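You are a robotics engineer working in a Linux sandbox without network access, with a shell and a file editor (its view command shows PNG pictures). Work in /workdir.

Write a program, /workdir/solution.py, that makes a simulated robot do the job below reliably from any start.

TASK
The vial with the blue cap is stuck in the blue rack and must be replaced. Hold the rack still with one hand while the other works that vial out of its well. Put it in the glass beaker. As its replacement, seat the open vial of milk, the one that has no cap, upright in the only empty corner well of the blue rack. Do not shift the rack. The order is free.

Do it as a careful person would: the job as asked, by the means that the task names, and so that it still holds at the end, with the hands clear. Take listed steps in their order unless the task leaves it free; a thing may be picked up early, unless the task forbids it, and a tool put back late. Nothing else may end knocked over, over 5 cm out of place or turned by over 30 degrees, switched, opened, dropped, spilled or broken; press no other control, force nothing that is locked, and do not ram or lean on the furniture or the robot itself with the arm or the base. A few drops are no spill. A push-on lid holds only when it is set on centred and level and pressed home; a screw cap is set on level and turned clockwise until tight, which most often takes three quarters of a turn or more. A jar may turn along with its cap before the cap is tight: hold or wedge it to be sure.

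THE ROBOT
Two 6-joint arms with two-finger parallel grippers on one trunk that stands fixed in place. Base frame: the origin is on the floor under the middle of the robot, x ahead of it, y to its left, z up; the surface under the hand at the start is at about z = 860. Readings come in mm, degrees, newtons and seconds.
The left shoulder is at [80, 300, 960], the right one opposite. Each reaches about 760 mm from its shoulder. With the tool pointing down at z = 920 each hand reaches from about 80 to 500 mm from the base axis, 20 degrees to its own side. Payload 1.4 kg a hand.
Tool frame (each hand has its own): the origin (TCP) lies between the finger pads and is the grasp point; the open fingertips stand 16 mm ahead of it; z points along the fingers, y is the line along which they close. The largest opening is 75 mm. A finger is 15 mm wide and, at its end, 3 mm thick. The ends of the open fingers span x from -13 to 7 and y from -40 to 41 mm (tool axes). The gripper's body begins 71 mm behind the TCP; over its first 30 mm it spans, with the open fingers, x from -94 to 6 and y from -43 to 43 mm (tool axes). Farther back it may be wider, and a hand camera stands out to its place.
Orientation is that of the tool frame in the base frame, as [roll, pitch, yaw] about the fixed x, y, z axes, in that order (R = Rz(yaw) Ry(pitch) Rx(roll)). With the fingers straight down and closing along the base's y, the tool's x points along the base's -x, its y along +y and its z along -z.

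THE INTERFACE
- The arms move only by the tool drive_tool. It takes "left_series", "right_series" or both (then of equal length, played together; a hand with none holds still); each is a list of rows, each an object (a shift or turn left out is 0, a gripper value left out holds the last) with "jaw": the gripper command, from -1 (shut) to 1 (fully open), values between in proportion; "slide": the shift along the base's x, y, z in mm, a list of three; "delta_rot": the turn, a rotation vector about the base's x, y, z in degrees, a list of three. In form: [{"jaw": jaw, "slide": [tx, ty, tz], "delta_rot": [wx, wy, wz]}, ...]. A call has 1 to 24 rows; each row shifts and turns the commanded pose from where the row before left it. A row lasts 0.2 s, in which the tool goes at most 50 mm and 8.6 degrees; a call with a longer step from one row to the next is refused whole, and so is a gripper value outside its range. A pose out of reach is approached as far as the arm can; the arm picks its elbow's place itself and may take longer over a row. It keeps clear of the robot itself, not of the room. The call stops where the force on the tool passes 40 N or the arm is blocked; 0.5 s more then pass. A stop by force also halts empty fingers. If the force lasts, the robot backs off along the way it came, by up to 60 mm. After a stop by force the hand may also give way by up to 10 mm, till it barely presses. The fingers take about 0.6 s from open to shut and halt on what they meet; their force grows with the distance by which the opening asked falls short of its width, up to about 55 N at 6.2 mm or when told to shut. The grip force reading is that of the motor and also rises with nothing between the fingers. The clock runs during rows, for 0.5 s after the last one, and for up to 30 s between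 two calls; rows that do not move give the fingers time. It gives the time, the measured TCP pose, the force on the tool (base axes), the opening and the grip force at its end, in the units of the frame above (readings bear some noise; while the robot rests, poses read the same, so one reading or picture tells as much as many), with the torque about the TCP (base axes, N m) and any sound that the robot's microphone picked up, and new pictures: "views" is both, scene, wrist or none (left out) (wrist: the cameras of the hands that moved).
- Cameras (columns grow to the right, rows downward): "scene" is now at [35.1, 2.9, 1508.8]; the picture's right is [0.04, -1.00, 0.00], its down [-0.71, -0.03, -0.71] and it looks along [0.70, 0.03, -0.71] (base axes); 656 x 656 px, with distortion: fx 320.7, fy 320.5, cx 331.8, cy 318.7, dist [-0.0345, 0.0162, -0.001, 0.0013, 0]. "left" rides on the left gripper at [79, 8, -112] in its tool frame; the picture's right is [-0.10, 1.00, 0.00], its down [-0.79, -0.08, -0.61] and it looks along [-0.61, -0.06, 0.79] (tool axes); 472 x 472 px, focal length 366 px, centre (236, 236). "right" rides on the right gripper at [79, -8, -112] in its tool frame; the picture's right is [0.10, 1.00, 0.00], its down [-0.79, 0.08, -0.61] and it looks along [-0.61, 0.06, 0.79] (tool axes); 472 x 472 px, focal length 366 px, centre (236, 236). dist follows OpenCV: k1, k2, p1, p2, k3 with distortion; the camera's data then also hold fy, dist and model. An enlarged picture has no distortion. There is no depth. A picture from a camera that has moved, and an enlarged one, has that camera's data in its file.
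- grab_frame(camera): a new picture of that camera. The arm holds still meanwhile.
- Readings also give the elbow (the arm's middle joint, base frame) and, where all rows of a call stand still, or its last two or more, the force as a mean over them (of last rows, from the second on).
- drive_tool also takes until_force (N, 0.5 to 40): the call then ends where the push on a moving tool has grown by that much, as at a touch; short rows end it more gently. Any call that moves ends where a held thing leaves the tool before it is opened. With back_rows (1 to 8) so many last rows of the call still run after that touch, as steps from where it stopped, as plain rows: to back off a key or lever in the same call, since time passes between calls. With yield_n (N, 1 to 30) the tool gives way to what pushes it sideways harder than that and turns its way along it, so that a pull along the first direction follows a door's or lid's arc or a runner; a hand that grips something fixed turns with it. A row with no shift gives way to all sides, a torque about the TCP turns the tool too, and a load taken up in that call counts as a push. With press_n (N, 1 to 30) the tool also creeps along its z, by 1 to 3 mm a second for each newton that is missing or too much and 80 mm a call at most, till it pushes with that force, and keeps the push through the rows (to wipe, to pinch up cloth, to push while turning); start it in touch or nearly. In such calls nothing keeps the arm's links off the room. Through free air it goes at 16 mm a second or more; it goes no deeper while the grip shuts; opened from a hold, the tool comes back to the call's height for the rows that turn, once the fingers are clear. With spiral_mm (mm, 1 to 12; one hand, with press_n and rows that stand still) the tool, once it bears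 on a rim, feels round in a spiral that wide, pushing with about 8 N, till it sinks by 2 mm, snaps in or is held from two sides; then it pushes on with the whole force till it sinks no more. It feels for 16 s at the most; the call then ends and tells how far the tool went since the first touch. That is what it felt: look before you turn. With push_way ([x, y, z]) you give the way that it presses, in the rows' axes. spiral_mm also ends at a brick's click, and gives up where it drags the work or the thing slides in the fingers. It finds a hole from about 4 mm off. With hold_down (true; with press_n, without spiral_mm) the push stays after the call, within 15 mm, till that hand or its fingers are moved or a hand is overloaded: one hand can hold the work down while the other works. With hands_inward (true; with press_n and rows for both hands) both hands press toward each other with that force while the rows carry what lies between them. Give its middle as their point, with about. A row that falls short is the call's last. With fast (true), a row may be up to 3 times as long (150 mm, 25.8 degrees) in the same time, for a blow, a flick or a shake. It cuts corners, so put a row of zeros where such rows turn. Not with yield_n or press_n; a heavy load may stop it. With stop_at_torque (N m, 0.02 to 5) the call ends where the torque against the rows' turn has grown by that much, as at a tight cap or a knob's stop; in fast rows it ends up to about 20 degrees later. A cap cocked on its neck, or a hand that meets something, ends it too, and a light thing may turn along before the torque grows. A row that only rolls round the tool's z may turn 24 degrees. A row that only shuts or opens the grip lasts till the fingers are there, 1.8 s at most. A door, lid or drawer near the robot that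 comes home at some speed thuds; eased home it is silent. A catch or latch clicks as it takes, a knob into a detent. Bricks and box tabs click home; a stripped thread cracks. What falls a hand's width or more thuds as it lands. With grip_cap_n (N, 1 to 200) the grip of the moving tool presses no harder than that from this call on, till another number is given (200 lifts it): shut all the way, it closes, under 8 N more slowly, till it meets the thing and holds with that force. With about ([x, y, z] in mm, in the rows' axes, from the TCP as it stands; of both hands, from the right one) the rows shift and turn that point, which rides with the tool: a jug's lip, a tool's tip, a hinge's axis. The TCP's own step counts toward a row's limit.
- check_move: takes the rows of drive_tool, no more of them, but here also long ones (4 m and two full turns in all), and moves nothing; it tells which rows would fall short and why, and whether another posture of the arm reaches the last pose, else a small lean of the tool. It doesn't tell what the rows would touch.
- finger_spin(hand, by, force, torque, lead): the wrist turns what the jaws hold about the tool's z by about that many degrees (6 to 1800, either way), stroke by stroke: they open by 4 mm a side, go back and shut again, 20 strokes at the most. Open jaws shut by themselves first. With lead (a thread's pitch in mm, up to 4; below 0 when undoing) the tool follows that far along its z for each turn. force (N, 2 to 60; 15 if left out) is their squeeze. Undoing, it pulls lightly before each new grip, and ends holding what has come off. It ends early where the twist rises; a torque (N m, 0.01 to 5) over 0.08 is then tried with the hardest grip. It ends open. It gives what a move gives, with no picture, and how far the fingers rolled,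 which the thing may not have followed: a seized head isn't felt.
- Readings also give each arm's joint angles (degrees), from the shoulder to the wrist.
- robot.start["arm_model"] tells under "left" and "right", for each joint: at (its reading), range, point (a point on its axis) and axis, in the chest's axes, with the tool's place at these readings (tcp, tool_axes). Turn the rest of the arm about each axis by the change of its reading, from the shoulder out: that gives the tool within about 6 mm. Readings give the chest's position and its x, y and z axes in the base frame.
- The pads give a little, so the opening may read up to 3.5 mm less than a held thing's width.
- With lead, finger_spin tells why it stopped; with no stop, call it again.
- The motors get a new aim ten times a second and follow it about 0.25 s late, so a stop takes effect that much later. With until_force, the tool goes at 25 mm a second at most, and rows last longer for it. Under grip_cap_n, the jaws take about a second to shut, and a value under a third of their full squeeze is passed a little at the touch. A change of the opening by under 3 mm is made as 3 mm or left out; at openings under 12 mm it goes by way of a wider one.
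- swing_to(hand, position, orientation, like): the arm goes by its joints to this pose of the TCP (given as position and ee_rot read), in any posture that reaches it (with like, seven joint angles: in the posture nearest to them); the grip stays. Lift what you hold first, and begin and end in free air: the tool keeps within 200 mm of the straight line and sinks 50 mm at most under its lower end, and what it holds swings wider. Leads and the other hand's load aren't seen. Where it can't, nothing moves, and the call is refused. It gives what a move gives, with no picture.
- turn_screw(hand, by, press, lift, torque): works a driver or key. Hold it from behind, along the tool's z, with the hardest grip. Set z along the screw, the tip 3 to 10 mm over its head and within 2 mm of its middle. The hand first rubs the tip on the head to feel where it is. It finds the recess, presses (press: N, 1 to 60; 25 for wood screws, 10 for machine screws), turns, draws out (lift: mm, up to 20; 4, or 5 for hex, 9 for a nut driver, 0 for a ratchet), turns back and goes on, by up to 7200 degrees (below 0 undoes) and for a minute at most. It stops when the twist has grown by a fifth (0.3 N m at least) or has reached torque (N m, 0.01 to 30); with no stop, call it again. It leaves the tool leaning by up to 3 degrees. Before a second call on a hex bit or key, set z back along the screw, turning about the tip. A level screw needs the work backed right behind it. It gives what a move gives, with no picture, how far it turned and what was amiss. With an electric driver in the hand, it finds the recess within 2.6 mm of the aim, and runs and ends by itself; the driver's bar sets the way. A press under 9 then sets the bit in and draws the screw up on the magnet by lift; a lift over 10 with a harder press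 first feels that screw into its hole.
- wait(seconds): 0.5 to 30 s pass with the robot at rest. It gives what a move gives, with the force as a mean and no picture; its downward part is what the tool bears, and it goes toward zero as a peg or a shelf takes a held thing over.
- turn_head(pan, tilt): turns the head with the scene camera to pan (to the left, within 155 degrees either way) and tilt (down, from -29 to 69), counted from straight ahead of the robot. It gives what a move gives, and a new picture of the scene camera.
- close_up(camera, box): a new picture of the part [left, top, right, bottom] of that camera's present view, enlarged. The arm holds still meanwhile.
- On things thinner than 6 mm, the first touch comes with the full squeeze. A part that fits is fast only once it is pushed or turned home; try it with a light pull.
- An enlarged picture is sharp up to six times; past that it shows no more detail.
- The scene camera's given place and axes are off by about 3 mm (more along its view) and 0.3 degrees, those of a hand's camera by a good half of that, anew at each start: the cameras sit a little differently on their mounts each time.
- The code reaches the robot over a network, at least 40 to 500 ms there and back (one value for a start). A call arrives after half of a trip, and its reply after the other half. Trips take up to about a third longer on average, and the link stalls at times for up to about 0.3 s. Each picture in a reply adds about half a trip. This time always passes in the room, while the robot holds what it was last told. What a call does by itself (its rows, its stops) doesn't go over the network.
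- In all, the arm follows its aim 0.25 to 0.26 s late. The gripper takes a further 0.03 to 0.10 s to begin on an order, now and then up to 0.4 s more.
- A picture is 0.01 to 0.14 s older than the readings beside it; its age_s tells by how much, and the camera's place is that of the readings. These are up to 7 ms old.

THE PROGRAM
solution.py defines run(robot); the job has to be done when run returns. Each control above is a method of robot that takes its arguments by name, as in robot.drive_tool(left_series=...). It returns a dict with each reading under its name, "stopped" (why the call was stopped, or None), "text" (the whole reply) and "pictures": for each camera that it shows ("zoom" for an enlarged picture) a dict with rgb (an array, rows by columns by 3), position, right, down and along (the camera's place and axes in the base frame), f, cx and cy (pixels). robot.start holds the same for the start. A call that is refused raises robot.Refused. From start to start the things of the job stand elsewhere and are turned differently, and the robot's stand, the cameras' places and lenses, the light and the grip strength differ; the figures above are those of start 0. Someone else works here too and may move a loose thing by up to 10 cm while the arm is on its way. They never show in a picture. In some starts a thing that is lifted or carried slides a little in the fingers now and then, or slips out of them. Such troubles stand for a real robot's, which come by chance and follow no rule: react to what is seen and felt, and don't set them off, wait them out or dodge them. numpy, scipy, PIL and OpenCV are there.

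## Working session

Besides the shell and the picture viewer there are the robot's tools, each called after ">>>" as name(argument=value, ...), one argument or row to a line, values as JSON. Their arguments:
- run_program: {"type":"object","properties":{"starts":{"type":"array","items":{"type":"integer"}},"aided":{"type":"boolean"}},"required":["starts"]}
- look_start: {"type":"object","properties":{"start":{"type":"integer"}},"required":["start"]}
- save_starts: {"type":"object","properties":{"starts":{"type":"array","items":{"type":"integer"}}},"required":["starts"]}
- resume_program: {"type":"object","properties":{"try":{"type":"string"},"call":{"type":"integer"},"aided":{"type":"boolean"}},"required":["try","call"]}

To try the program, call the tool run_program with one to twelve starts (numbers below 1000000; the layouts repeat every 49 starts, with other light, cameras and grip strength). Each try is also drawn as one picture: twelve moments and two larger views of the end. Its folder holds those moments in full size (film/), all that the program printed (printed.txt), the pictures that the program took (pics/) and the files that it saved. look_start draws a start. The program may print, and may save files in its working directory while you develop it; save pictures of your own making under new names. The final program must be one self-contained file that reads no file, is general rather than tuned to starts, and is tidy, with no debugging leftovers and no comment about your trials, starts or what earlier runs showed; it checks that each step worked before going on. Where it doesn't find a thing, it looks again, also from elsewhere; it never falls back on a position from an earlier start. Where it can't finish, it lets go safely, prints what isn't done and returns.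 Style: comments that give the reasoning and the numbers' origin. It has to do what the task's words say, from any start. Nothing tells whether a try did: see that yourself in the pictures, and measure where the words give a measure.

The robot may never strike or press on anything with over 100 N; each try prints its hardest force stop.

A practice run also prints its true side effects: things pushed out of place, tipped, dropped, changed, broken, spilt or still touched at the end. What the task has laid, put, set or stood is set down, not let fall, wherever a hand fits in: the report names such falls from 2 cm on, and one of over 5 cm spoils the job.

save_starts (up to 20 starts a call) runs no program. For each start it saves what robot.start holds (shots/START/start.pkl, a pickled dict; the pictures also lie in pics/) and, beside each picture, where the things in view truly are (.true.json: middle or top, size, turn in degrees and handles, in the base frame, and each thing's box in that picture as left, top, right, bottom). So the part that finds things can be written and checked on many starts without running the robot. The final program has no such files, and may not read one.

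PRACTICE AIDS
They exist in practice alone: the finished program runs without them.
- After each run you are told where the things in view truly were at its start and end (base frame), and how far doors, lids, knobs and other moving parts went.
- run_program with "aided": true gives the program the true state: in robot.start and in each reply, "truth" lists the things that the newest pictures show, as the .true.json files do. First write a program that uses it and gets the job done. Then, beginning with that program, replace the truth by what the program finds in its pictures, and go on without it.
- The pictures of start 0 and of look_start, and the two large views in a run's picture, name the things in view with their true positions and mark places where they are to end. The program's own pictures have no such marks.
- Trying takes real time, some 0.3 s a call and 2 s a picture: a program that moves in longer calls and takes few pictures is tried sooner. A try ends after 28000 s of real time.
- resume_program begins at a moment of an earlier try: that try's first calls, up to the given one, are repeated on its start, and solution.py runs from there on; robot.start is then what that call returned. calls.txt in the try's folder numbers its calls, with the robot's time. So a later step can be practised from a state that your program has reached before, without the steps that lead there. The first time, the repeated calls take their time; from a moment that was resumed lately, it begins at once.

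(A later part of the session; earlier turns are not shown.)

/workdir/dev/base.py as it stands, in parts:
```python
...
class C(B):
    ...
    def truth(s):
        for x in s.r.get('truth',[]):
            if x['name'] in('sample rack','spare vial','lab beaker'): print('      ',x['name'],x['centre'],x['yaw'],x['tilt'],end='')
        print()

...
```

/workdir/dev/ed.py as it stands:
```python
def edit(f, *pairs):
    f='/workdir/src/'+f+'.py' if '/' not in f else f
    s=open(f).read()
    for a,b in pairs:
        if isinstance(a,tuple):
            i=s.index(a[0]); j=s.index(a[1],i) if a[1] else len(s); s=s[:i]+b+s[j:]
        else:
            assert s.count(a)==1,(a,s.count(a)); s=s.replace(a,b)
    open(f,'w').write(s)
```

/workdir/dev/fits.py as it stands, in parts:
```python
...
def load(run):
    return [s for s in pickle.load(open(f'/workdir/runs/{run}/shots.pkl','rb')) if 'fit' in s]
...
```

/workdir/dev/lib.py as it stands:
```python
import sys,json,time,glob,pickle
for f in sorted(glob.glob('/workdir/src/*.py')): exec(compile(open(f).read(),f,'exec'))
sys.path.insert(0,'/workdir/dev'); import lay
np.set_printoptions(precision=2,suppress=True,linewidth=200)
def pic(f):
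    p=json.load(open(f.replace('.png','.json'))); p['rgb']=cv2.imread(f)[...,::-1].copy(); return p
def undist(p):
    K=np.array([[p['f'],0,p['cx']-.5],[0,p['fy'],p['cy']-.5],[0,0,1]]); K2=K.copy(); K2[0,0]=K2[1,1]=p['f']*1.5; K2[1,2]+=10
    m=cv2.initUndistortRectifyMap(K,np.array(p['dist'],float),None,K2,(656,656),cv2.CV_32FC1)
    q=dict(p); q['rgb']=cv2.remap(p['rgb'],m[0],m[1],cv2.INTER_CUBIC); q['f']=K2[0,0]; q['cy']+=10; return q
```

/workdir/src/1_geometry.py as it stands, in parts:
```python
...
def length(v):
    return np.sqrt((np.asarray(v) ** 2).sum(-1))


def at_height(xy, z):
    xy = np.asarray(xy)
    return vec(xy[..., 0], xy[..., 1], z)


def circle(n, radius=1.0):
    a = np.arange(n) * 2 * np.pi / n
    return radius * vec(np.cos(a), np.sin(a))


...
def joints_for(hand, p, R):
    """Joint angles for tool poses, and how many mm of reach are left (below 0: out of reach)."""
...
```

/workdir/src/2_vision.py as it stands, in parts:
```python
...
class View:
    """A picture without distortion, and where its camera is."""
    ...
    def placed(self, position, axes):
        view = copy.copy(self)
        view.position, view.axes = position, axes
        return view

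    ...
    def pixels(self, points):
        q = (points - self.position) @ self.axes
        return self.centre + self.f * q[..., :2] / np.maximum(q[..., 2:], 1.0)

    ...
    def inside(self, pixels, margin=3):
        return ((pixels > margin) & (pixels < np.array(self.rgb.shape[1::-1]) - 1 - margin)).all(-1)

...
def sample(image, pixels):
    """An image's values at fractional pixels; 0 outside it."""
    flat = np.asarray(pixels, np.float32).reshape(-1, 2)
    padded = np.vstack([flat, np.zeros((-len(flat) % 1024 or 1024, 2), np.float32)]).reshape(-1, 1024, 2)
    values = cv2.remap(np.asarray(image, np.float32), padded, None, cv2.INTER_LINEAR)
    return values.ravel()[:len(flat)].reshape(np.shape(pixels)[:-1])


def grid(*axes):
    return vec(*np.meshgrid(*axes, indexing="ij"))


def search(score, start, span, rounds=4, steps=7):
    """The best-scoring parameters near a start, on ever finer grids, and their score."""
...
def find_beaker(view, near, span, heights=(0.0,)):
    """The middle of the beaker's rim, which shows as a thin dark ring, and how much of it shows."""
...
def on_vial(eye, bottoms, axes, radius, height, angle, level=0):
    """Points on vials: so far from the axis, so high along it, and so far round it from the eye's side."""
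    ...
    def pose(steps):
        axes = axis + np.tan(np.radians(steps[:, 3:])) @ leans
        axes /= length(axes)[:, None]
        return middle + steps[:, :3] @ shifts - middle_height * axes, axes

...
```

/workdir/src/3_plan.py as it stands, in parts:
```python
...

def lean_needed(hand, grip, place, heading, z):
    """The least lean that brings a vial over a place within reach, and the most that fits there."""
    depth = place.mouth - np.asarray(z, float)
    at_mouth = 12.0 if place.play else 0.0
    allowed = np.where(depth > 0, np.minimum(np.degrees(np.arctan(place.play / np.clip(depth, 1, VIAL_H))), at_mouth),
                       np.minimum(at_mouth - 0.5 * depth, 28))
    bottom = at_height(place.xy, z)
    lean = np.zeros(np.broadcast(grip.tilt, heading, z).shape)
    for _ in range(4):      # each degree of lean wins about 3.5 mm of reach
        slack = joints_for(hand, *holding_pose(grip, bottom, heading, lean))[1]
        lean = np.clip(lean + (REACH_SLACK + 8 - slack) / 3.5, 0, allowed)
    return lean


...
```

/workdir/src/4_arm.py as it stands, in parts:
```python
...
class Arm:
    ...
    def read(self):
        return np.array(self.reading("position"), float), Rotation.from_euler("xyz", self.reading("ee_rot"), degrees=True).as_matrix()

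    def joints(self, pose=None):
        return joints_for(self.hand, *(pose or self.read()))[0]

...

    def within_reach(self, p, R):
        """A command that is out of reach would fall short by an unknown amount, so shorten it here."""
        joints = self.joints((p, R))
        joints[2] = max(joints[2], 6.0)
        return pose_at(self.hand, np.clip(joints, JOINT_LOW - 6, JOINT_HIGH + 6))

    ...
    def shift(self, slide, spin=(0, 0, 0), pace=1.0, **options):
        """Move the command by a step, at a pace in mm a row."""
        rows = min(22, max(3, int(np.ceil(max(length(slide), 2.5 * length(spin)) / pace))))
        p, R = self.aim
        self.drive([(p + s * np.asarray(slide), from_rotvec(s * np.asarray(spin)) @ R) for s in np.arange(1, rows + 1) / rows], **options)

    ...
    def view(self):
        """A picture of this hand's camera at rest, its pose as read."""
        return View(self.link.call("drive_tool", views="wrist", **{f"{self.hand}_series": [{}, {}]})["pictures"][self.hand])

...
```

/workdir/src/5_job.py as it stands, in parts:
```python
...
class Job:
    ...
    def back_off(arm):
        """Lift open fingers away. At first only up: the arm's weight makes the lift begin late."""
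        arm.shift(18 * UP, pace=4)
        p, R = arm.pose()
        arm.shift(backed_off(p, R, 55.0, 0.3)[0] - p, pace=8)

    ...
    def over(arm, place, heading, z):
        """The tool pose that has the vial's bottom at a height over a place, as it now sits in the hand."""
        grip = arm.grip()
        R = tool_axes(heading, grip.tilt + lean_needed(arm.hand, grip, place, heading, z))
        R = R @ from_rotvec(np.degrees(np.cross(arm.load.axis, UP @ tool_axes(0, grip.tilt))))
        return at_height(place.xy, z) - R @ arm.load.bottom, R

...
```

```bash
cd /workdir/dev; cat > /tmp/e1.py <<'E'
from ed import edit
edit('4_arm',("""        joints[2] = max(joints[2], 6.0)
""","""        joints += max(0.0, 6 - joints[2]) * np.array([0, -0.5, 1, -0.5, 0, 0])      # a bend that keeps the arm's line
"""),
("""    def within_reach(self, p, R):""","""    def reach_lost(self):
        \"\"\"How much nearer the motors take the arm to be to full stretch than it truly is.\"\"\"
        return joints_for(self.hand, *self.pose())[1] - joints_for(self.hand, *self.read())[1]

    def within_reach(self, p, R):"""))
edit('3_plan',("def lean_needed(hand, grip, place, heading, z):","def lean_needed(hand, grip, place, heading, z, lost=0.0):"),
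("(REACH_SLACK + 8 - slack) / 3.5","(REACH_SLACK + 8 + lost - slack) / 3.5"))
edit('5_job',("lean_needed(arm.hand, grip, place, heading, z))","lean_needed(arm.hand, grip, place, heading, z, np.clip(arm.reach_lost(), -4, 12)))"),
("""        arm.shift(18 * UP, pace=4)
        p, R = arm.pose()
""","""        z = arm.pose()[0][2]
        for _ in range(3):
            arm.shift(18 * UP, pace=4)
            if arm.pose()[0][2] > z + 5:
                break
        p, R = arm.pose()
"""))
E
python /tmp/e1.py 2>&1 || (cp /tmp/e1.py e1.py; python e1.py; rm e1.py); sed -n 140,400p ../src/2_vision.py
```

```text
Traceback (most recent call last):
  File "/tmp/e1.py", line 1, in <module>
    from ed import edit
ModuleNotFoundError: No module named 'ed'

def survey_bench(view):
    """The x of the bench's front edge, and points on it with 36 mm of featureless steel all round."""
    xs = np.arange(280, 800, 2.0)
    xy = grid(xs, np.arange(-420, 560, 2.0))
    pixels = view.pixels(at_height(xy, BENCH))
    across, along = np.gradient(cv2.GaussianBlur(sample(view.light, pixels), (0, 0), 1.0))
    seen = view.inside(pixels, 6) & (cv2.dilate(sample(view.blue, pixels), np.ones((21, 5))) == 0)
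    # The edge is the farthest long line that runs across the view; drawers and handles lie below it.
    lined = cv2.dilate(((np.abs(cv2.blur(across, (15, 1))) > 0.014) & seen).astype(np.uint8), np.ones((5, 1)))
    share = lined.sum(1) / np.maximum(seen.sum(1), 200)
    rows = np.nonzero((share > 0.6) & (xs < 560))[0]
    if not len(rows):
        return None
    edge = xs[rows.max()] - 8
    smooth = (np.hypot(across, along) < 0.025) & seen & (xy[..., 0] > edge)
    room = 2 * cv2.distanceTransform(smooth.astype(np.uint8), cv2.DIST_L2, 5)
    return edge, xy[::4, ::4][room[::4, ::4] > 36]


def find_beaker(view, near, span, heights=(0.0,)):
    """The middle of the beaker's rim, which shows as a thin dark ring, and how much of it shows."""
    width = 2 * int(1.6 * view.f / length(at_height(near, BEAKER_RIM) - view.position)) + 3
    closed = cv2.morphologyEx(view.light, cv2.MORPH_CLOSE, cv2.getStructuringElement(cv2.MORPH_ELLIPSE, (width, width)))
    ridge = np.clip((closed - view.light) / 0.15, 0, 1) * ~view.blue

    def ring(middles, blurred=ridge):
        on, off = (np.mean([view.at(blurred, middles[:, None] + at_height(circle(48, BEAKER_R + d), 0)).mean(1) for d in ds], 0)
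                   for ds in ((0,), (-6, 6)))
        return on - off

    soft = cv2.GaussianBlur(ridge, (0, 0), 0.2 * width)
    xy = grid(*(np.arange(c - s, c + s + 1, 2.5) for c, s in zip(near, np.broadcast_to(span, 2))), BEAKER_RIM + np.array(heights))
    tried = xy.reshape(-1, 3)
    start = tried[np.concatenate([ring(part, soft) for part in np.array_split(tried, 1 + len(tried) // 8000)]).argmax()]
    return search(ring, start, [3, 3, 3 * (len(heights) > 1)])


def on_vial(eye, bottoms, axes, radius, height, angle, level=0):
    """Points on vials: so far from the axis, so high along it, and so far round it from the eye's side."""
    axes = np.broadcast_to(axes, bottoms.shape)
    across = np.cross(axes, eye - bottoms)
    across /= length(across)[:, None]
    out = vec(radius * np.cos(np.radians(angle)), radius * np.sin(np.radians(angle))) @ np.stack([np.cross(across, axes), across], 1)
    height = height - level * out[..., 2] / np.maximum(axes[:, 2:], 0.5)      # a liquid's top stays level
    return bottoms[:, None] + height[..., None] * axes[:, None] + out


def edge_points(vial):
    """Twenty points on each of a vial's edges, as on_vial takes them."""
    return np.concatenate([np.linspace(first, last, 20) for first, last in EDGES[vial]]).T


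def silhouette(view, vial, bottoms, axes, grown):
    """Pixels round what shows best of vials, the milk or the blue cap, grown by some mm."""
    radius, low, high = SHOWN_PART[vial]
    eye_height = np.mean(((view.position - bottoms) * axes).sum(-1))
    side, arc = np.linspace(low + 2, high - 2, 8), np.linspace(-75, 75, 9)
    height = np.r_[side, side, low - grown + 0 * arc, high + grown + 0 * arc]
    angle = np.r_[GRAZE + 0 * side, -GRAZE + 0 * side, arc + 180 * (eye_height < low), arc + 180 * (eye_height > high)]
    return view.pixels(on_vial(view.position, bottoms, axes, radius + grown, height, angle, (vial == "milk") * (height > high - 2)))


def vial_match(view, vial, bottoms, axes, width):
    """How well vials at these poses stand out from what is round them in a picture (1: fully)."""
    inner, outer = (silhouette(view, vial, bottoms, axes, grown) for grown in (-width, width))
    blue = sample(view.blue, inner)
    step = sample(view.light, inner) - sample(view.light, outer)
    if vial == "milk":      # glare on the steel can be brighter than milk, but that is the exception
        match = np.tanh(np.maximum(step, -0.5 * step) / 0.3) * (1 - blue)
    else:
        match = np.tanh((np.abs(step) + blue - sample(view.blue, outer)) / 0.6) * blue
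    return (match * view.inside(outer)).mean(1)


def fit_vial(view, vial, bottom, axis, doubt, lean_doubt):
    """Lay a vial on a hand's picture. Gives its bottom, its axis and how clearly its edges show.

    Before the picture, its place is in doubt by some mm and its lean by some degrees.
    """
    # Steps go sideways, up and away in the picture, and lean sideways and away: each shows on its own.
    middle_height = np.mean(SHOWN_PART[vial][1:])
    middle = bottom + middle_height * axis
    away = (middle - view.position) / length(middle - view.position)
    sideways = np.cross(away, axis) / length(np.cross(away, axis))
    shifts, leans = np.array([sideways, np.cross(sideways, away), away]), np.array([sideways, np.cross(axis, sideways)])
    scale = view.f / length(middle - view.position)             # pixels to the mm

    def pose(steps):
        axes = axis + np.tan(np.radians(steps[:, 3:])) @ leans
        axes /= length(axes)[:, None]
        return middle + steps[:, :3] @ shifts - middle_height * axes, axes

    def unlikely(steps):
        return 0.004 * length(steps / [doubt, doubt, doubt, lean_doubt / 2, lean_doubt]) ** 2

    def edge_pixels(steps):
        return view.pixels(on_vial(view.position, *pose(steps), *edge_points(vial)))

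    def normals_at(pixels):
        along = np.gradient(pixels.reshape(-1, 20, 2), axis=1).reshape(-1, 2)
        return vec(along[:, 1], -along[:, 0]) / length(along)[:, None]

    def edginess(pixels, normals, width):
        """How much of an edge crosses each pixel (0 to 1); along a curve, bubbles average out."""
        half = max(1.0, width * scale) * normals
        jump = np.stack([sample(plane, pixels + half) - sample(plane, pixels - half) for plane in view.log_planes], -1)
        jump = uniform_filter1d((jump * view.inside(pixels)[..., None]).reshape(len(pixels), -1, 20, 3), 5, 2)
        return (length(jump) / (length(jump) + 0.2)).reshape(len(pixels), -1)

    def refine(step):
        for span in ([1.5, 2.4, 10, 4, 8], [0.8, 1.6, 6, 2, 5], [0.3, 0.4, 2, 0.6, 2], [0.1, 0.15, 0.7, 0.25, 0.7]):
            pixels = edge_pixels(step[None])[0]
            normals, pitch = normals_at(pixels), 0.1 * scale
            table = edginess(pixels + (np.arange(-60, 61) * pitch)[:, None, None] * normals, normals, max(0.25, 0.25 * span[1]))
            slopes = ((edge_pixels(step + 0.1 * np.eye(5)) - pixels) * normals).sum(-1) / 0.1 / pitch
            tried = grid(*(np.linspace(-s, s, n) for s, n in zip(span, (5, 13, 11, 5, 7)))).reshape(-1, 5)
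            scores = table[np.clip(np.rint(tried @ slopes).astype(int) + 60, 0, 120), np.arange(len(pixels))].mean(1)
            step = step + tried[(scores - unlikely(step + tried)).argmax()]
        seen = view.inside(pixels)
        return step, (table[60] - np.median(table, 0))[seen].sum() / max(seen.sum(), 60)

    # Colour and outline narrow the search down; against the rack, only edges tell where a blue cap is.
    spans, strides = 2.5 * np.array([doubt, doubt, min(doubt, 6), 0, lean_doubt]), [2.5, 2.5, 6, 1, 6]
    tried = grid(*(np.arange(-(s // d), s // d + 1) * d for s, d in zip(spans, strides))).reshape(-1, 5)
    tried = tried[np.argsort(unlikely(tried) - vial_match(view, vial, *pose(tried), 2.5))[:400]]
    pixels, starts = edge_pixels(tried), []
    scores = edginess(pixels, normals_at(pixels[0]), 1.5).mean(1) - unlikely(tried)
    for _ in range(3):
        starts.append(tried[scores.argmax()])
        scores[length(tried[:, :2] - starts[-1][:2]) < 4] = -np.inf
    step, clarity = max(map(refine, starts), key=lambda fit: fit[1] - unlikely(fit[0]))
    bottoms, axes = pose(step[None])
    DEBUG.update(edges=np.zeros((0, 2)), pixels=edge_pixels(step[None])[0], match=vial_match(view, vial, bottoms, axes, 1.5)[0])
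    return bottoms[0], axes[0], clarity


def find_milk(view, world, near, span):
    """Where a cylinder of milk, brighter than what is round it, stands; and how well it matches."""
    def bright(xy):
        inner, outer = (silhouette(view, "milk", at_height(xy, BENCH), UP, grown) for grown in (-2.5, 2.5))
        step = np.clip((sample(view.light, inner) - sample(view.light, outer)) / 0.3, -0.5, 1) * view.inside(outer)
        # Not where the line of sight crosses the rack: there a white cap would pass for milk.
        crossing = xy + (view.position[:2] - xy) * (CAP_TOP - CAP_H / 2 - BENCH - 20) / (view.position[2] - BENCH - 20)
        return step.mean(1) * (np.minimum(world.off_rack(xy), world.off_rack(crossing)) > 0)

    tried = grid(*(np.arange(c - s, c + s + 1, 3.0) for c, s in zip(near, np.broadcast_to(span, 2)))).reshape(-1, 2)
    start = tried[np.concatenate([bright(part) for part in np.array_split(tried, 1 + len(tried) // 8000)]).argmax()]
    return search(bright, start, [3, 3])


def find_cap(view, world, near, span):
    """Where a blue-capped vial stands outside the rack, and how much of its cap shows."""
    box = np.array([at_height(world.from_rack((RACK_HALF + 4) * corner), z) for corner in grid((-1, 1), (-1, 1)).reshape(-1, 2)
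                    for z in (BENCH, PEG_TOP)])
    blue = cv2.fillConvexPoly(view.blue.astype(np.uint8), cv2.convexHull(view.pixels(box).astype(np.int32)), 0)
    sliver = int(9 * view.f / length(at_height(near, BEAKER_RIM) - view.position))     # 9 mm: what may stick out of that box
    count, _, stats, middles = cv2.connectedComponentsWithStats(cv2.morphologyEx(blue, cv2.MORPH_OPEN, np.ones((sliver, sliver))))
    rays = view.rays(middles[1:])
    caps = view.position + rays * ((BENCH + CAPPED_H - CAP_H / 2 - view.position[2]) / rays[:, 2:])
    shares = stats[1:, cv2.CC_STAT_AREA] * (length(caps - view.position) / view.f) ** 2 / (np.pi * CAP_R**2)
    shares *= (np.abs(caps[:, :2] - near) < span).all(1) & (shares < 2)
    return (caps[shares.argmax(), :2], shares.max()) if count > 1 else (near, 0.0)


def hides(eye, rays, xy, radius=CAP_R, top=CAP_TOP):
    """Which rays from the eye meet a capped vial that stands in the rack at xy."""
    climb = np.where(np.abs(rays[..., 2]) < 1e-6, 1e-6, rays[..., 2])
    first, last = np.maximum(np.sort([(RACK_TOP - eye[2]) / climb, (top - eye[2]) / climb], 0), 0)
    to_axis = xy - eye[:2]
    nearest = np.clip(rays[..., :2] @ to_axis / ((rays[..., :2] ** 2).sum(-1) + 1e-9), first, last)
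    return (last > 0) & (length(nearest[..., None] * rays[..., :2] - to_axis) < radius)


def well_rims(view, world):
    """Points on the empty wells' rims that a camera sees: in space, in the picture, and outward."""
    middles = world.from_rack(WELLS[world.contents == EMPTY])
    outward = np.tile(circle(24), (len(middles), 1))
    middles = np.repeat(middles, 24, 0)
    points = at_height(middles + WELL_R * outward, RACK_TOP - CHAMFER)
    sight = view.position - points
    near_side = (sight[:, :2] * outward).sum(1) > sight[:, 2]       # there the chamfer's top hides its foot
    points[near_side] += CHAMFER * at_height(outward, 1.0)[near_side]
    seen = (sight[:, 2] > 10) & (-sight @ view.axes[:, 2] > 25)
    for xy in world.from_rack(WELLS[world.contents != EMPTY]):
        seen &= ~hides(view.position, -sight, xy, CAP_R + 2, CAP_TOP + 1)
    pixels = view.pixels(points)
    along = view.pixels(points + 0.1 * vec(-outward[:, 1], outward[:, 0], 0)) - pixels
    normals = vec(along[:, 1], -along[:, 0]) / (length(along)[:, None] + 1e-9)
    size = ((pixels - view.pixels(at_height(middles, RACK_TOP))) * normals).sum(1)
    seen &= view.inside(pixels) & (np.abs(size) > 3)
    return points[seen], pixels[seen], (normals * np.sign(size)[:, None])[seen]


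def rack_guesses(view, world, pivot):
    """Turns of a hand's camera (up to 11 degrees) that lay the rack roughly on the picture, best first."""
    cell, pad = 4, 18
    size = view.blue.shape[0] // cell
    brightest = cv2.dilate(view.rgb[..., 2] * view.blue, np.ones((41, 41), np.uint8))
    dark = view.blue & (view.rgb[..., 2] < 0.62 * brightest)
    other = ~view.blue & (view.rgb.max(-1) > 70)        # the black fingers tell nothing
    face, hole, other = (cv2.resize(m.astype(np.float32), (size, size), interpolation=cv2.INTER_AREA)
                         for m in (view.blue & ~dark, dark, other))
    steps = (np.arange(-pad, size + pad) + 0.5) * cell - 0.5
    guesses = []
    for roll in (-4, 0, 4):
        axes = view.axes @ turn(2, roll)
        rays = view.rays(grid(steps, steps)[..., ::-1]) @ view.axes @ axes.T
        eye, local = at_height(world.to_rack(view.position), view.position[2]), rays @ turn(2, world.rack_yaw) + 1e-9
        low, high = (at_height(-RACK_HALF, BENCH + 15) - eye) / local, (at_height(RACK_HALF, RACK_TOP) - eye) / local
        body = np.maximum(np.minimum(low, high).max(-1), 0) < np.maximum(low, high).min(-1)
        top = eye[:2] + local[..., :2] * high[..., 2:]
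        wells = (high[..., 2] > 0) & (np.abs(top) < [4 * PITCH, 2 * PITCH]).all(-1) & (length(top % PITCH - PITCH / 2) < WELL_R + 0.5)
        drawn = np.where(wells, 2, body.astype(int))
        for k in sorted(np.nonzero(world.contents)[0], key=lambda k: -length(WELLS[k] - eye[:2])):
            drawn[hides(eye, local, WELLS[k])] = world.contents[k] == BLUE
        match = sum(cv2.matchTemplate((drawn == kind).astype(np.float32), worth, cv2.TM_CCORR)
                    for kind, worth in enumerate((-face - hole, face - hole / 2 - other, hole - face - other / 2)))
        for row, column in np.argwhere(match == cv2.dilate(match, np.ones((5, 5)))):
            R = axes @ from_rotvec(np.degrees([pad - row, column - pad, 0]) * cell / view.f) @ view.axes.T
            guesses.append((match[row, column], np.r_[(R - np.eye(3)) @ (pivot - view.position), to_rotvec(R)]))
    return [step for _, step in sorted(guesses, key=lambda g: -g[0])[:4]]


def fit_rack(view, world, pivot, step, prior, reaches=(14, 10, 7, 4, 3, 2, 2)):
    """Move a camera by a step about a pivot till the wells' rims lie on the picture's edges.

    Gives the step, what the picture alone tells of it (information matrix and vector), and the
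    number of rim points that then lie within a pixel of an edge.
    """
    for reach in reaches:
        points, pixels, normals = well_rims(view.moved(step, pivot), world)
        if len(points) < 12:
            return step, None, None, 0
        offsets = np.arange(-reach - 1.5, reach + 1.6, 0.5)
        lines = pixels[:, None] + offsets[:, None] * normals[:, None]
        level, blue = sample(view.blue_light, lines), sample(view.blueness, lines)
        rise = (level[:, 4:] - level[:, :-4]) * (blue[:, 4:] > 0.3) * (blue[:, :-4] > 0.15)
        k = np.clip(rise.argmax(1), 1, rise.shape[1] - 2)
        before, peak, after = (rise[np.arange(len(k)), k + d] for d in (-1, 0, 1))
        found = (peak > 0.08) & (peak >= before) & (peak >= after)
        if found.sum() < 12:
            return step, None, None, 0
        offset = offsets[k + 2] + 0.25 * (before - after) / np.minimum(before - 2 * peak + after, -1e-6)
        points, edges, normals = points[found], (pixels + offset[:, None] * normals)[found], normals[found]

        def misses(s):
            return ((view.moved(s, pivot).pixels(points) - edges) * normals).sum(1)

        for _ in range(3):
            miss = misses(step)
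            slopes = np.array([misses(step + 0.01 * e) - miss for e in np.eye(6)]).T / 0.01
            weight = 1 / (1 + (miss / (0.25 * reach)) ** 2) / (0.5 * reach) ** 2
            information = slopes.T @ (slopes * weight[:, None])
            evidence = information @ step - slopes.T @ (weight * miss)
            step = np.linalg.solve(information + prior, evidence)
    return step, information, evidence, int((np.abs(misses(step)) < 1).sum())
```

```bash
cd /workdir; cat dev/shots.py; grep -n "find_beaker" runs/020_start38/trace.txt | head -14; grep -n "head\|view" runs/020_start38/trace.txt | head -14 | cut -c1-150; echo; grep -B1 "find_beaker" runs/020_start17/trace.txt | grep -v "^--" | cut -c1-140 | head -40
```

```text
from lib import *
def show(run,ns,out='/workdir/dev/a.png',cols=4,size=400,crop=None):
    ims=[]
    for r,n in zip(run,ns):
        s=[s for s in pickle.load(open(f'/workdir/runs/{r}/shots.pkl','rb')) if s['n']==n][0]
        im=s['picture']['rgb'][::-1,::-1,::-1]
        if crop: im=im[crop[1]:crop[3],crop[0]:crop[2]]
        im=cv2.resize(np.ascontiguousarray(im),(size,size),interpolation=cv2.INTER_CUBIC); cv2.putText(im,f'{r} {n} {s["who"]}',(4,16),0,0.5,(0,255,255),1); ims.append(im)
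    while len(ims)%cols: ims.append(ims[0]*0)
    cv2.imwrite(out,np.vstack([np.hstack(ims[k:k+cols]) for k in range(0,len(ims),cols)]))
if __name__=='__main__':
    R=[];N=[]
    for a in sys.argv[1:]:
        if '_' in a: r=a
        else: R.append(r);N.append(int(a))
    show(R,N)
9:      find_beaker [ 748.1 -240.3  955. ] 0.32
11:      find_beaker [669.8 -57.6 955. ] 0.33
13:      find_beaker [ 746.6 -244.3  955. ] 0.25
15:      find_beaker [661.5 689.7 955. ] 0.20
17:      find_beaker [669.5 -58.1 955. ] 0.34
19:      find_beaker [ 747.8 -242.3  955. ] 0.31
23:      find_beaker [666.2 -47.5 955. ] 0.37
27:      find_beaker [742.7  -5.  955. ] 0.37
33:      find_beaker [ 747.9 -240.   955. ] 0.30
35:      find_beaker [669.5 -57.5 955. ] 0.34
37:      find_beaker [ 746.4 -244.3  955. ] 0.25
39:      find_beaker [720.3 591.2 955. ] 0.18
41:      find_beaker [669.8 -58.9 955. ] 0.34
43:      find_beaker [ 747.7 -242.2  955. ] 0.35
5:  6   head 
6:  7   head 
7:  8   head TRUE vial[465.2 184.1 884. ] t0 beaker[669.2 -56.9] vial[ 553.2 -161.9  860. ] t0
8:  9   head TRUE beaker[669.2 -56.9] vial[ 553.2 -161.9  860. ] t0
10: 10   head TRUE vial[465.2 184.1 884. ] t0 beaker[669.2 -56.9] vial[ 553.2 -161.9  860. ] t0
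12: 12   head TRUE vial[465.2 184.1 884. ] t0 beaker[669.2 -56.9] vial[ 553.2 -161.9  860. ] t0
14: 14   head TRUE vial[465.2 184.1 884. ] t0 beaker[669.2 -56.9] vial[ 553.2 -161.9  860. ] t0
16: 16   head TRUE vial[465.2 184.1 884. ] t0 beaker[669.2 -56.9] vial[ 553.2 -161.9  860. ] t0
18: 18   head TRUE beaker[669.2 -56.9] vial[ 553.2 -161.9  860. ] t0
21: 20   view searches TRUE beaker[669.2 -56.9] vial[ 553.2 -161.9  860. ] t0
25: 23   view searches TRUE beaker[669.2 -56.9] vial[ 553.2 -161.9  860. ] t0
28: 26   head TRUE beaker[669.2 -56.9] vial[ 553.2 -161.9  860. ] t0
31: 27   head TRUE vial[465.2 184.1 884. ] t0 beaker[669.2 -56.9] vial[ 553.2 -161.9  860. ] t0
32: 28   head TRUE beaker[669.2 -56.9] vial[ 553.2 -161.9  860. ] t0

  9   head TRUE beaker[638.5 -23.1] vial[434.5 -13.1 860. ] t0
      find_beaker [635.1 -24.  955. ] 0.54
 49   learn left 0 err [-3.8 -0.1 -3.7  4.1 -0.3 -1.6] change [0. 0. 0. 0. 0. 0.] sd [3.9 4.3 5.4 0.6 0.7 0.7] -> [3.9 4.3 5.4]
      find_beaker [634.1 -27.1 954.2] 0.20
 53   head TRUE vial[362.5 522.9 995. ] t5 beaker[638.5 -23.1] vial[434.5 -13.1 860. ] t0
      find_beaker [635.3 -24.  955. ] 0.65
 58   learn left 0 err [-3.8 -0.1 -3.7  4.1 -0.3 -1.7] change [0. 0. 0. 0. 0. 0.] sd [3.9 4.3 5.4 0.6 0.7 0.7] -> [3.9 4.3 5.4]
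      find_beaker [633.9 -27.3 954.3] 0.24
 62   head TRUE vial[362.5 522.9 994. ] t5 beaker[638.5 -23.1] vial[434.5 -13.1 860. ] t0
      find_beaker [635.3 -24.  955. ] 0.64
 67   learn left 0 err [-3.7 -0.1 -3.7  4.1 -0.3 -1.6] change [0. 0. 0. 0. 0. 0.] sd [3.8 4.3 5.4 0.6 0.7 0.7] -> [3.8 4.3 5.4]
      find_beaker [634.9 -26.8 953.4] 0.18
 71   head TRUE vial[361.5 521.9 994. ] t5 beaker[638.5 -23.1] vial[434.5 -13.1 860. ] t0
      find_beaker [635.3 -24.  955. ] 0.64
 76   learn left 0 err [-3.8 -0.1 -3.6  4.1 -0.3 -1.7] change [0. 0. 0. 0. 0. 0.] sd [3.9 4.3 5.4 0.6 0.7 0.7] -> [3.9 4.3 5.4]
      find_beaker [635.3 -27.4 953. ] 0.20
 80   head TRUE vial[362.5 521.9 994. ] t5 beaker[638.5 -23.1] vial[434.5 -13.1 860. ] t0
      find_beaker [635.3 -24.  955. ] 0.65
 85   learn left 0 err [-3.8 -0.1 -3.7  4.1 -0.4 -1.6] change [0. 0. 0. 0. 0. 0.] sd [3.9 4.3 5.4 0.6 0.7 0.7] -> [3.9 4.3 5.4]
      find_beaker [635.3 -27.6 953.4] 0.24
 89   head TRUE vial[361.5 522.9 994. ] t5 beaker[638.5 -23.1] vial[434.5 -13.1 860. ] t0
      find_beaker [635.3 -24.  955. ] 0.63
118   head TRUE vial[ 444.5 -114.1  860. ] t0 beaker[638.5 -23.1] vial[434.5 -13.1 860. ] t0
      find_beaker [635.3 -24.  955. ] 0.65
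139   learn right 119 err [-2.9  0.1  3.  -0.7 -1.3  0.9] change [-1.   2.2  2.2  0.4 -0.3  0.4] sd [2.8 3.7 4.3 0.6 0.7 0.7] -> [2.3 2.7 2.
      find_beaker [641.6 -24.3 952.8] 0.55
149   view put_in_be TRUE vial[641.5 -26.1 923. ] t1 beaker[638.5 -23.1] vial[434.5 -13.1 860. ] t0
      find_beaker [640.3 -22.5 955.3] 0.57
158   view put_in_be TRUE vial[639.5 -28.1 864. ] t0 beaker[638.5 -25.1] vial[434.5 -13.1 860. ] t0
      find_beaker [639.2 -23.  955.6] 0.56
164   head TRUE vial[639.5 -28.1 864. ] t0 beaker[638.5 -25.1] vial[434.5 -13.1 860. ] t0
      find_beaker [635.6 -25.4 955. ] 0.65
213   head TRUE beaker[638.5 -25.1] vial[394.5 219.9 885. ] t0
      find_beaker [635.4 -25.4 955. ] 0.62
```

```bash
cd /workdir; cat > dev/tb.py <<'E'
from lib import *
ims=[]
for r,n in [('020_start38',8),('020_start38',10),('020_start38',20),('020_start17',49),('020_start17',139),('020_start17',9)]:
    s=[s for s in pickle.load(open(f'/workdir/runs/{r}/shots.pkl','rb')) if s['n']==n][0]
    v=View(s['picture']).placed(s['position'],s['axes']); b=[x for x in s['truth'] if x['name']=='lab beaker'][0]['mine']
    c=v.pixels(at_height(b,920)); h=int(85*v.f/length(b-v.position))
    im=cv2.getRectSubPix(s['picture']['rgb'][...,::-1].copy(),(2*h,2*h),tuple(map(float,c)))
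    if s['hand']: im=im[::-1,::-1]
    ims.append(cv2.resize(im,(480,480),interpolation=cv2.INTER_CUBIC)); print(h)
cv2.imwrite('a.png',np.vstack([np.hstack(ims[:3]),np.hstack(ims[3:])]))
E
cd dev; python tb.py; grep -n "reach_lost" ../src/*.py
```

```text
93
85
67
91
92
87
../src/4_arm.py:100:    def reach_lost(self):
../src/5_job.py:211:        R = tool_axes(heading, grip.tilt + lean_needed(arm.hand, grip, place, heading, z, np.clip(arm.reach_lost(), -4, 12)))
```

View /workdir/dev/a.png

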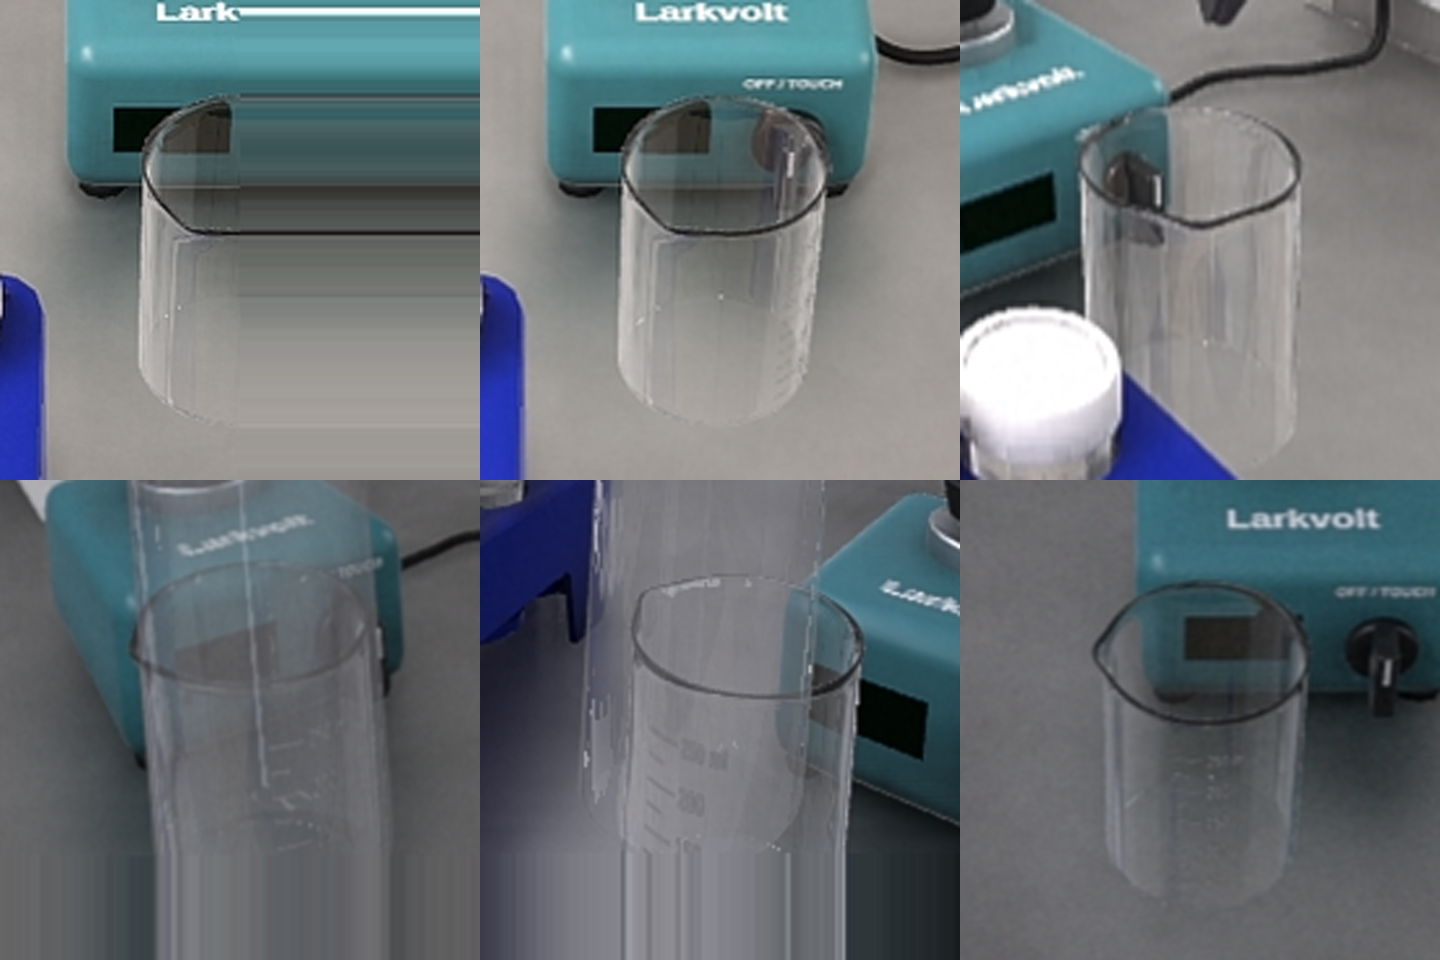

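```bash
cd /workdir/dev; cat > mkb.py <<'E'
from lib import *
import collections
D=[];cnt=collections.Counter()
for f in sorted(glob.glob('/workdir/runs/*/shots.pkl')):
    r=f.split('/')[-2]
    try: S=pickle.load(open(f,'rb'))
    except Exception as e: print(r,e); continue
    B=[x for s in S for x in s['truth'] if x['name']=='lab beaker']
    if not B: continue
    nh=0; nf=0
    for s in S:
        b=[x for x in s['truth'] if x['name']=='lab beaker']
        if not b or b[0].get('tilt',0)>2: continue
        b=b[0]; xy=b['mine'][:2]+2*np.array([np.cos(np.radians(b['yaw'])),np.sin(np.radians(b['yaw']))])
        v=View(s['picture']).placed(s['position'],s['axes'])
        if not v.inside(v.pixels(at_height(xy+circle(6,35),955))).all(): continue
        if s['who'].startswith('head') and 'rack' not in s['who'] and 'survey' not in s['who'] and nh<3: nh+=1; kind='head'
        elif s['hand'] and s['load'] and s['load'][0]=='blue' and s['who'] in('face','put_in_be') and length(s['pose'][0][:2]-xy)<220 and nf<6: nf+=1; kind='hand'
        else: continue
        D.append(dict(run=r,n=s['n'],kind=kind,picture=s['picture'],position=s['position'],axes=s['axes'],xy=xy,z=b['centre'][2],who=s['who'])); cnt[r,kind]+=1
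pickle.dump(D,open('/tmp/beakers.pkl','wb')); print(len(D),dict(cnt))
E
python mkb.py; ls ../runs | tr '\n' ' '
```

```text
002_start1 005_start0 006_start0 007_start11 008_start11 009_start11 010_start11 011_start11 012_start0 012_start1 012_start11 012_start17 012_start24 012_start25 012_start28 012_start3 012_start30 012_start4 012_start6 012_start9 013_start12 013_start4 014_start4 015_start11 015_start18 016_start11 016_start18 017_start11 018_start1 018_start10 018_start20 018_start5 018_start7 018_start9 019_start1 019_start10 019_start21 019_start5 020_start10 020_start15 020_start17 020_start25 020_start3 020_start38 020_start40 020_start8 Traceback (most recent call last):
  File "/workdir/dev/mkb.py", line 18, in <module>
    elif s['hand'] and s['load'] and s['load'][0]=='blue' and s['who'] in('face','put_in_be') and length(s['pose'][0][:2]-xy)<220 and nf<6: nf+=1; kind='hand'
                                     ^^^^^^^^^^^^^^^^^^^^
ValueError: The truth value of an array with more than one element is ambiguous. Use a.any() or a.all()
```

```bash
cd /workdir/dev; sed -i "s/s\['load'\] and s\['load'\]\[0\]=='blue'/s['load'] and str(s['load'][0])=='blue'/" mkb.py; python mkb.py; ls ../runs/012_start0 ../runs/012_start0/pics | head -40
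```

```text
95 {('018_start1', 'head'): 3, ('018_start10', 'head'): 3, ('018_start20', 'head'): 3, ('018_start20', 'hand'): 3, ('018_start5', 'head'): 3, ('018_start7', 'head'): 3, ('018_start7', 'hand'): 3, ('018_start9', 'head'): 3, ('018_start9', 'hand'): 3, ('019_start1', 'head'): 3, ('019_start1', 'hand'): 3, ('019_start10', 'head'): 3, ('019_start10', 'hand'): 3, ('019_start21', 'head'): 3, ('019_start21', 'hand'): 3, ('019_start5', 'head'): 3, ('019_start5', 'hand'): 3, ('020_start10', 'head'): 3, ('020_start10', 'hand'): 3, ('020_start15', 'head'): 2, ('020_start17', 'head'): 3, ('020_start17', 'hand'): 6, ('020_start25', 'head'): 3, ('020_start25', 'hand'): 3, ('020_start3', 'head'): 3, ('020_start3', 'hand'): 3, ('020_start38', 'head'): 3, ('020_start40', 'head'): 3, ('020_start40', 'hand'): 3, ('020_start8', 'head'): 3, ('020_start8', 'hand'): 3}
../runs/012_start0:
calls.txt
film
film.png
pics
printed.txt
solution.py

../runs/012_start0/pics:
000_left.json
000_left.png
000_right.json
000_right.png
000_scene.json
000_scene.png
002_scene.json
002_scene.png
003_zoom.json
003_zoom.png
004_zoom.json
004_zoom.png
```

```bash
cd /workdir/dev; cat >> mkb.py <<'E'
for d in sorted(glob.glob('/workdir/runs/012_*')):
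    k=int(d.split('start')[1]); L=lay.truth(k)
    for f in sorted(glob.glob(d+'/pics/*zoom.png')):
        p=pic(f); v=View(p)
        if v.inside(v.pixels(at_height(L['beaker']+circle(6,35),955))).all(): D.append(dict(run=d.split('/')[-1],n=int(f.split('/')[-1][:3]),kind='head',picture=p,position=v.position,axes=v.axes,xy=L['beaker']*1.0,z=907,who='x'))
pickle.dump(D,open('/tmp/beakers.pkl','wb')); print(len(D))
E
python mkb.py | tail -1
cat > tb2.py <<'E'
from lib import *
def find_beaker2(view, near, span, heights=(0.0,), all=False):
    scale = view.f / length(at_height(near, BEAKER_RIM) - view.position)
    width = 2 * int(1.6 * scale) + 3
    closed = cv2.morphologyEx(view.light, cv2.MORPH_CLOSE, cv2.getStructuringElement(cv2.MORPH_ELLIPSE, (width, width)))
    ridge = np.clip((closed - view.light) / 0.15, 0, 1) * ~view.blue
    ridge = cv2.GaussianBlur(ridge, (0, 0), 0.2 * width)
    def ring(middles):
        on, inner, outer = (view.at(ridge, middles[:, None] + at_height(circle(48, BEAKER_R + d), 0)).mean(1) for d in (0, -6, 6))
        return on - (inner + outer) / 2
    def lines(middles, radius, height, angle, w):
        pixels = view.pixels(on_vial(view.position, middles, UP, radius, height, angle))
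        along = np.gradient(pixels[0], axis=0)
        step = w * scale * vec(along[:, 1], -along[:, 0]) / length(along)[:, None]
        return [uniform_filter1d(sample(view.light, pixels + k * step) * view.inside(pixels,5), 5, 1) for k in range(-4,5)]
    def parts(middles):
        angle=np.linspace(-180,180,64)
        L=np.array(lines(middles, BEAKER_R, 0*angle, angle, max(1.3,1.6/scale)))
        r=np.minimum(L[:-2],L[2:])-L[1:-1]; r=np.maximum(r,0); r=r/(r+0.04)
        rim=r[3]-r[[0,1,5,6]].mean(0)
        out=[rim.mean(1)]
        z=np.linspace(-80,-8,24); w=[]
        for side in (88,-88):
            L=np.array(lines(middles, BEAKER_R-0.5, z, side+0*z, max(1.0,1.2/scale)))
            e=np.abs(L[2:]-L[:-2])+np.abs(L[2:]+L[:-2]-2*L[1:-1]); e=e/(e+0.06)
            w.append((e[3]-(e[0] if side<0 else e[6])).mean(1))
        return np.array(out+w)
    def outline(m): p=parts(m); return p[0]+0.35*(p[1]+p[2])
    tried = grid(*(np.arange(c - span, c + span + 1, 2.5) for c in near), BEAKER_RIM + np.array(heights)).reshape(-1, 3)
    scores = np.concatenate([ring(part) for part in np.array_split(tried, 1 + len(tried) // 8000)])
    fits=[]
    for _ in range(6):
        start=tried[scores.argmax()]; scores[length(view.pixels(tried)-view.pixels(start))<8*scale]=-9
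        fits.append(search(outline, start, [4, 4, 4 * (len(heights) > 1)]))
    if all: return [(f[0],f[1],parts(f[0][None])[:,0]) for f in fits]
    return max(fits,key=lambda f:f[1])
if __name__=='__main__':
  seen=set()
  for d in pickle.load(open('/tmp/beakers.pkl','rb')):
    if d['kind']!=sys.argv[1] or (d['kind']=='head' and (d['run'],round(d['picture']['f'],-2)) in seen): continue
    seen.add((d['run'],round(d['picture']['f'],-2)))
    v=View(d['picture']).placed(d['position'],d['axes']); t=time.time()
    a=(d['xy']+[11,-7],250) if d['kind']=='head' else (d['xy']+[5,-4],30,np.arange(-10,11,2.))
    F=find_beaker2(v,*a,all=True); t=time.time()-t; o=find_beaker(v,*a)
    tr=at_height(d['xy'],955); off=lambda p:length(v.pixels(p)-v.pixels(tr))*length(tr-v.position)/v.f
    P=[f for f in F if off(f[0])<12]; N=[f for f in F if off(f[0])>=12]; p=max(P,key=lambda f:f[1]) if P else None; n=max(N,key=lambda f:f[1]) if N else None
    print(d['run'][:12].ljust(11),'%3d'%d['n'],'%4d'%v.f,'old %.2f'%o[1],'pos',('%.2f %s %s'%(p[1],p[2],(p[0]-tr).round()) if p else None),'neg',n and '%.2f'%n[1],'%.1fs'%t)
E
python tb2.py head
```

```text
113
018_start1    9  880 old 0.53 pos 0.49 [ 0.5  -0.12  0.1 ] [-3. -3.  0.] neg 0.25 0.6s
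018_start1   30 1339 old 0.59 pos 0.54 [ 0.56 -0.14  0.1 ] [-3. -2.  0.] neg 0.25 0.5s
018_start10   9  879 old 0.86 pos 0.64 [0.59 0.14 0.  ] [-1.  1.  0.] neg 0.20 0.5s
018_start10  39 1246 old 0.87 pos 0.67 [0.6  0.18 0.02] [-1.  1.  0.] neg 0.20 0.6s
018_start20   9  881 old 0.81 pos 0.78 [0.57 0.34 0.26] [-2. -2.  0.] neg 0.24 0.5s
018_start20  66 1361 old 0.83 pos 0.82 [0.57 0.42 0.28] [-3. -2.  0.] neg 0.20 0.5s
018_start5    9  881 old 0.85 pos 0.74 [ 0.73  0.18 -0.14] [-3.  0.  0.] neg 0.35 0.5s
018_start5   67 1303 old 0.87 pos 0.86 [ 0.8   0.24 -0.07] [-3. -0.  0.] neg 0.23 0.6s
018_start7    9  880 old 0.67 pos 0.71 [0.4  0.41 0.47] [-4.  2.  0.] neg 0.40 0.5s
018_start7   64 1408 old 0.61 pos 0.55 [0.26 0.33 0.49] [-4.  2.  0.] neg 0.49 0.5s
018_start9    9  879 old 0.86 pos 0.68 [0.51 0.3  0.18] [1. 0. 0.] neg 0.21 0.5s
018_start9   66 1176 old 0.88 pos 0.66 [0.51 0.3  0.12] [ 1. -0.  0.] neg 0.22 0.6s
019_start1    9  880 old 0.54 pos 0.49 [ 0.5  -0.12  0.09] [-3. -3.  0.] neg 0.25 0.5s
019_start1   72 1339 old 0.60 pos 0.53 [ 0.55 -0.15  0.09] [-3. -2.  0.] neg 0.20 0.6s
019_start10   9  881 old 0.83 pos 0.62 [0.57 0.12 0.  ] [-1.  1.  0.] neg 0.21 0.5s
019_start10  73 1254 old 0.87 pos 0.68 [0.6  0.19 0.04] [-1.  1.  0.] neg 0.20 0.5s
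019_start21   9  879 old 0.58 pos 0.54 [0.38 0.32 0.16] [-2. -1.  0.] neg 0.19 0.6s
019_start21  71 1307 old 0.54 pos 0.57 [0.39 0.37 0.14] [-3. -0.  0.] neg 0.19 0.5s
019_start5    9  879 old 0.85 pos 0.74 [ 0.74  0.17 -0.17] [-3.  0.  0.] neg 0.33 0.5s
019_start5   69 1303 old 0.86 pos 0.86 [ 0.8   0.22 -0.07] [-3.  0.  0.] neg 0.24 0.5s
020_start10   9  881 old 0.83 pos 0.62 [0.58 0.12 0.  ] [-1.  1.  0.] neg 0.20 0.5s
020_start10  73 1254 old 0.87 pos 0.67 [0.59 0.18 0.04] [-1.  1.  0.] neg 0.21 0.5s
020_start15   9  878 old 0.69 pos 0.84 [0.62 0.32 0.3 ] [-1.  2.  0.] neg 0.23 0.5s
020_start17   9  879 old 0.54 pos 0.47 [0.37 0.2  0.08] [-2.  2.  0.] neg 0.19 0.6s
020_start17  53 1375 old 0.65 pos 0.46 [0.4  0.08 0.09] [-3.  1.  0.] neg 0.21 0.5s
020_start25   9  879 old 0.81 pos 0.76 [0.56 0.28 0.3 ] [ 1. -0.  0.] neg 0.23 0.7s
020_start25  45 1395 old 0.87 pos 0.79 [0.61 0.2  0.31] [ 1. -0.  0.] neg 0.26 0.5s
020_start3    9  879 old 0.82 pos 0.80 [0.61 0.23 0.32] [-4.  0.  0.] neg 0.21 0.5s
020_start3   72 1361 old 0.88 pos 0.81 [0.62 0.2  0.32] [-4.  0.  0.] neg 0.22 0.5s
020_start38   9  882 old 0.32 pos 0.42 [0.23 0.29 0.25] [-2.  1.  0.] neg 0.21 0.6s
020_start40   9  879 old 0.77 pos 0.84 [0.67 0.2  0.28] [ 2. -0.  0.] neg 0.27 0.5s
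020_start40  66 1464 old 0.83 pos 0.88 [0.71 0.18 0.32] [ 2. -0.  0.] neg 0.20 0.5s
020_start8    9  883 old 0.70 pos 0.55 [ 0.49  0.35 -0.19] [-0.  1.  0.] neg 0.30 0.5s
020_start8   73 1352 old 0.74 pos 0.48 [ 0.52  0.22 -0.35] [-0.  1.  0.] neg 0.33 0.5s
012_start0    3  765 old 0.87 pos 0.76 [0.65 0.26 0.04] [ 4. -2.  0.] neg 0.22 0.7s
012_start0    4  903 old 0.88 pos 0.74 [0.63 0.26 0.05] [ 4. -2.  0.] neg 0.27 0.5s
012_start1    3  694 old 0.52 pos 0.54 [0.46 0.04 0.18] [ 3. -2.  0.] neg 0.28 0.5s
012_start1    4  819 old 0.55 pos 0.50 [ 0.49 -0.06  0.1 ] [ 3. -2.  0.] neg 0.25 0.5s
012_start11   4  956 old 0.92 pos 0.70 [0.66 0.09 0.02] [-2. -2.  0.] neg 0.19 0.7s
012_start17   3  636 old 0.44 pos 0.38 [0.32 0.18 0.  ] [-4. -4.  0.] neg 0.23 0.5s
012_start17   4  750 old 0.50 pos 0.47 [0.36 0.26 0.07] [-3. -4.  0.] neg 0.25 0.5s
012_start24   4  896 old 0.80 pos 0.74 [ 0.63  0.33 -0.01] [3. 1. 0.] neg 0.24 0.6s
012_start25   4  992 old 0.82 pos 0.71 [0.55 0.22 0.24] [3. 1. 0.] neg 0.23 0.5s
012_start28   4  989 old 0.82 pos 0.82 [0.65 0.11 0.36] [5. 2. 0.] neg 0.21 0.5s
012_start3    4 1003 old 0.82 pos 0.76 [0.61 0.13 0.3 ] [-1. -4.  0.] neg 0.21 0.6s
012_start30   3  704 old 0.88 pos 0.85 [0.72 0.17 0.19] [7. 7. 0.] neg 0.23 0.5s
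012_start30   4  831 old 0.88 pos 0.80 [0.65 0.25 0.2 ] [7. 7. 0.] neg 0.25 0.5s
012_start4    3  798 old 0.52 pos 0.58 [0.44 0.23 0.18] [-0. -4.  0.] neg 0.20 0.5s
012_start4    4  942 old 0.54 pos 0.60 [0.43 0.23 0.26] [-0. -4.  0.] neg 0.21 0.6s
012_start6    4  777 old 0.78 pos 0.69 [ 0.65 -0.02  0.11] [-2.  2.  0.] neg 0.22 0.6s
012_start9    3  843 old 0.87 pos 0.69 [0.52 0.33 0.16] [-0.  7.  0.] neg 0.18 0.5s
012_start9    4  995 old 0.88 pos 0.70 [0.52 0.31 0.18] [-0.  7.  0.] neg 0.19 0.5s
```

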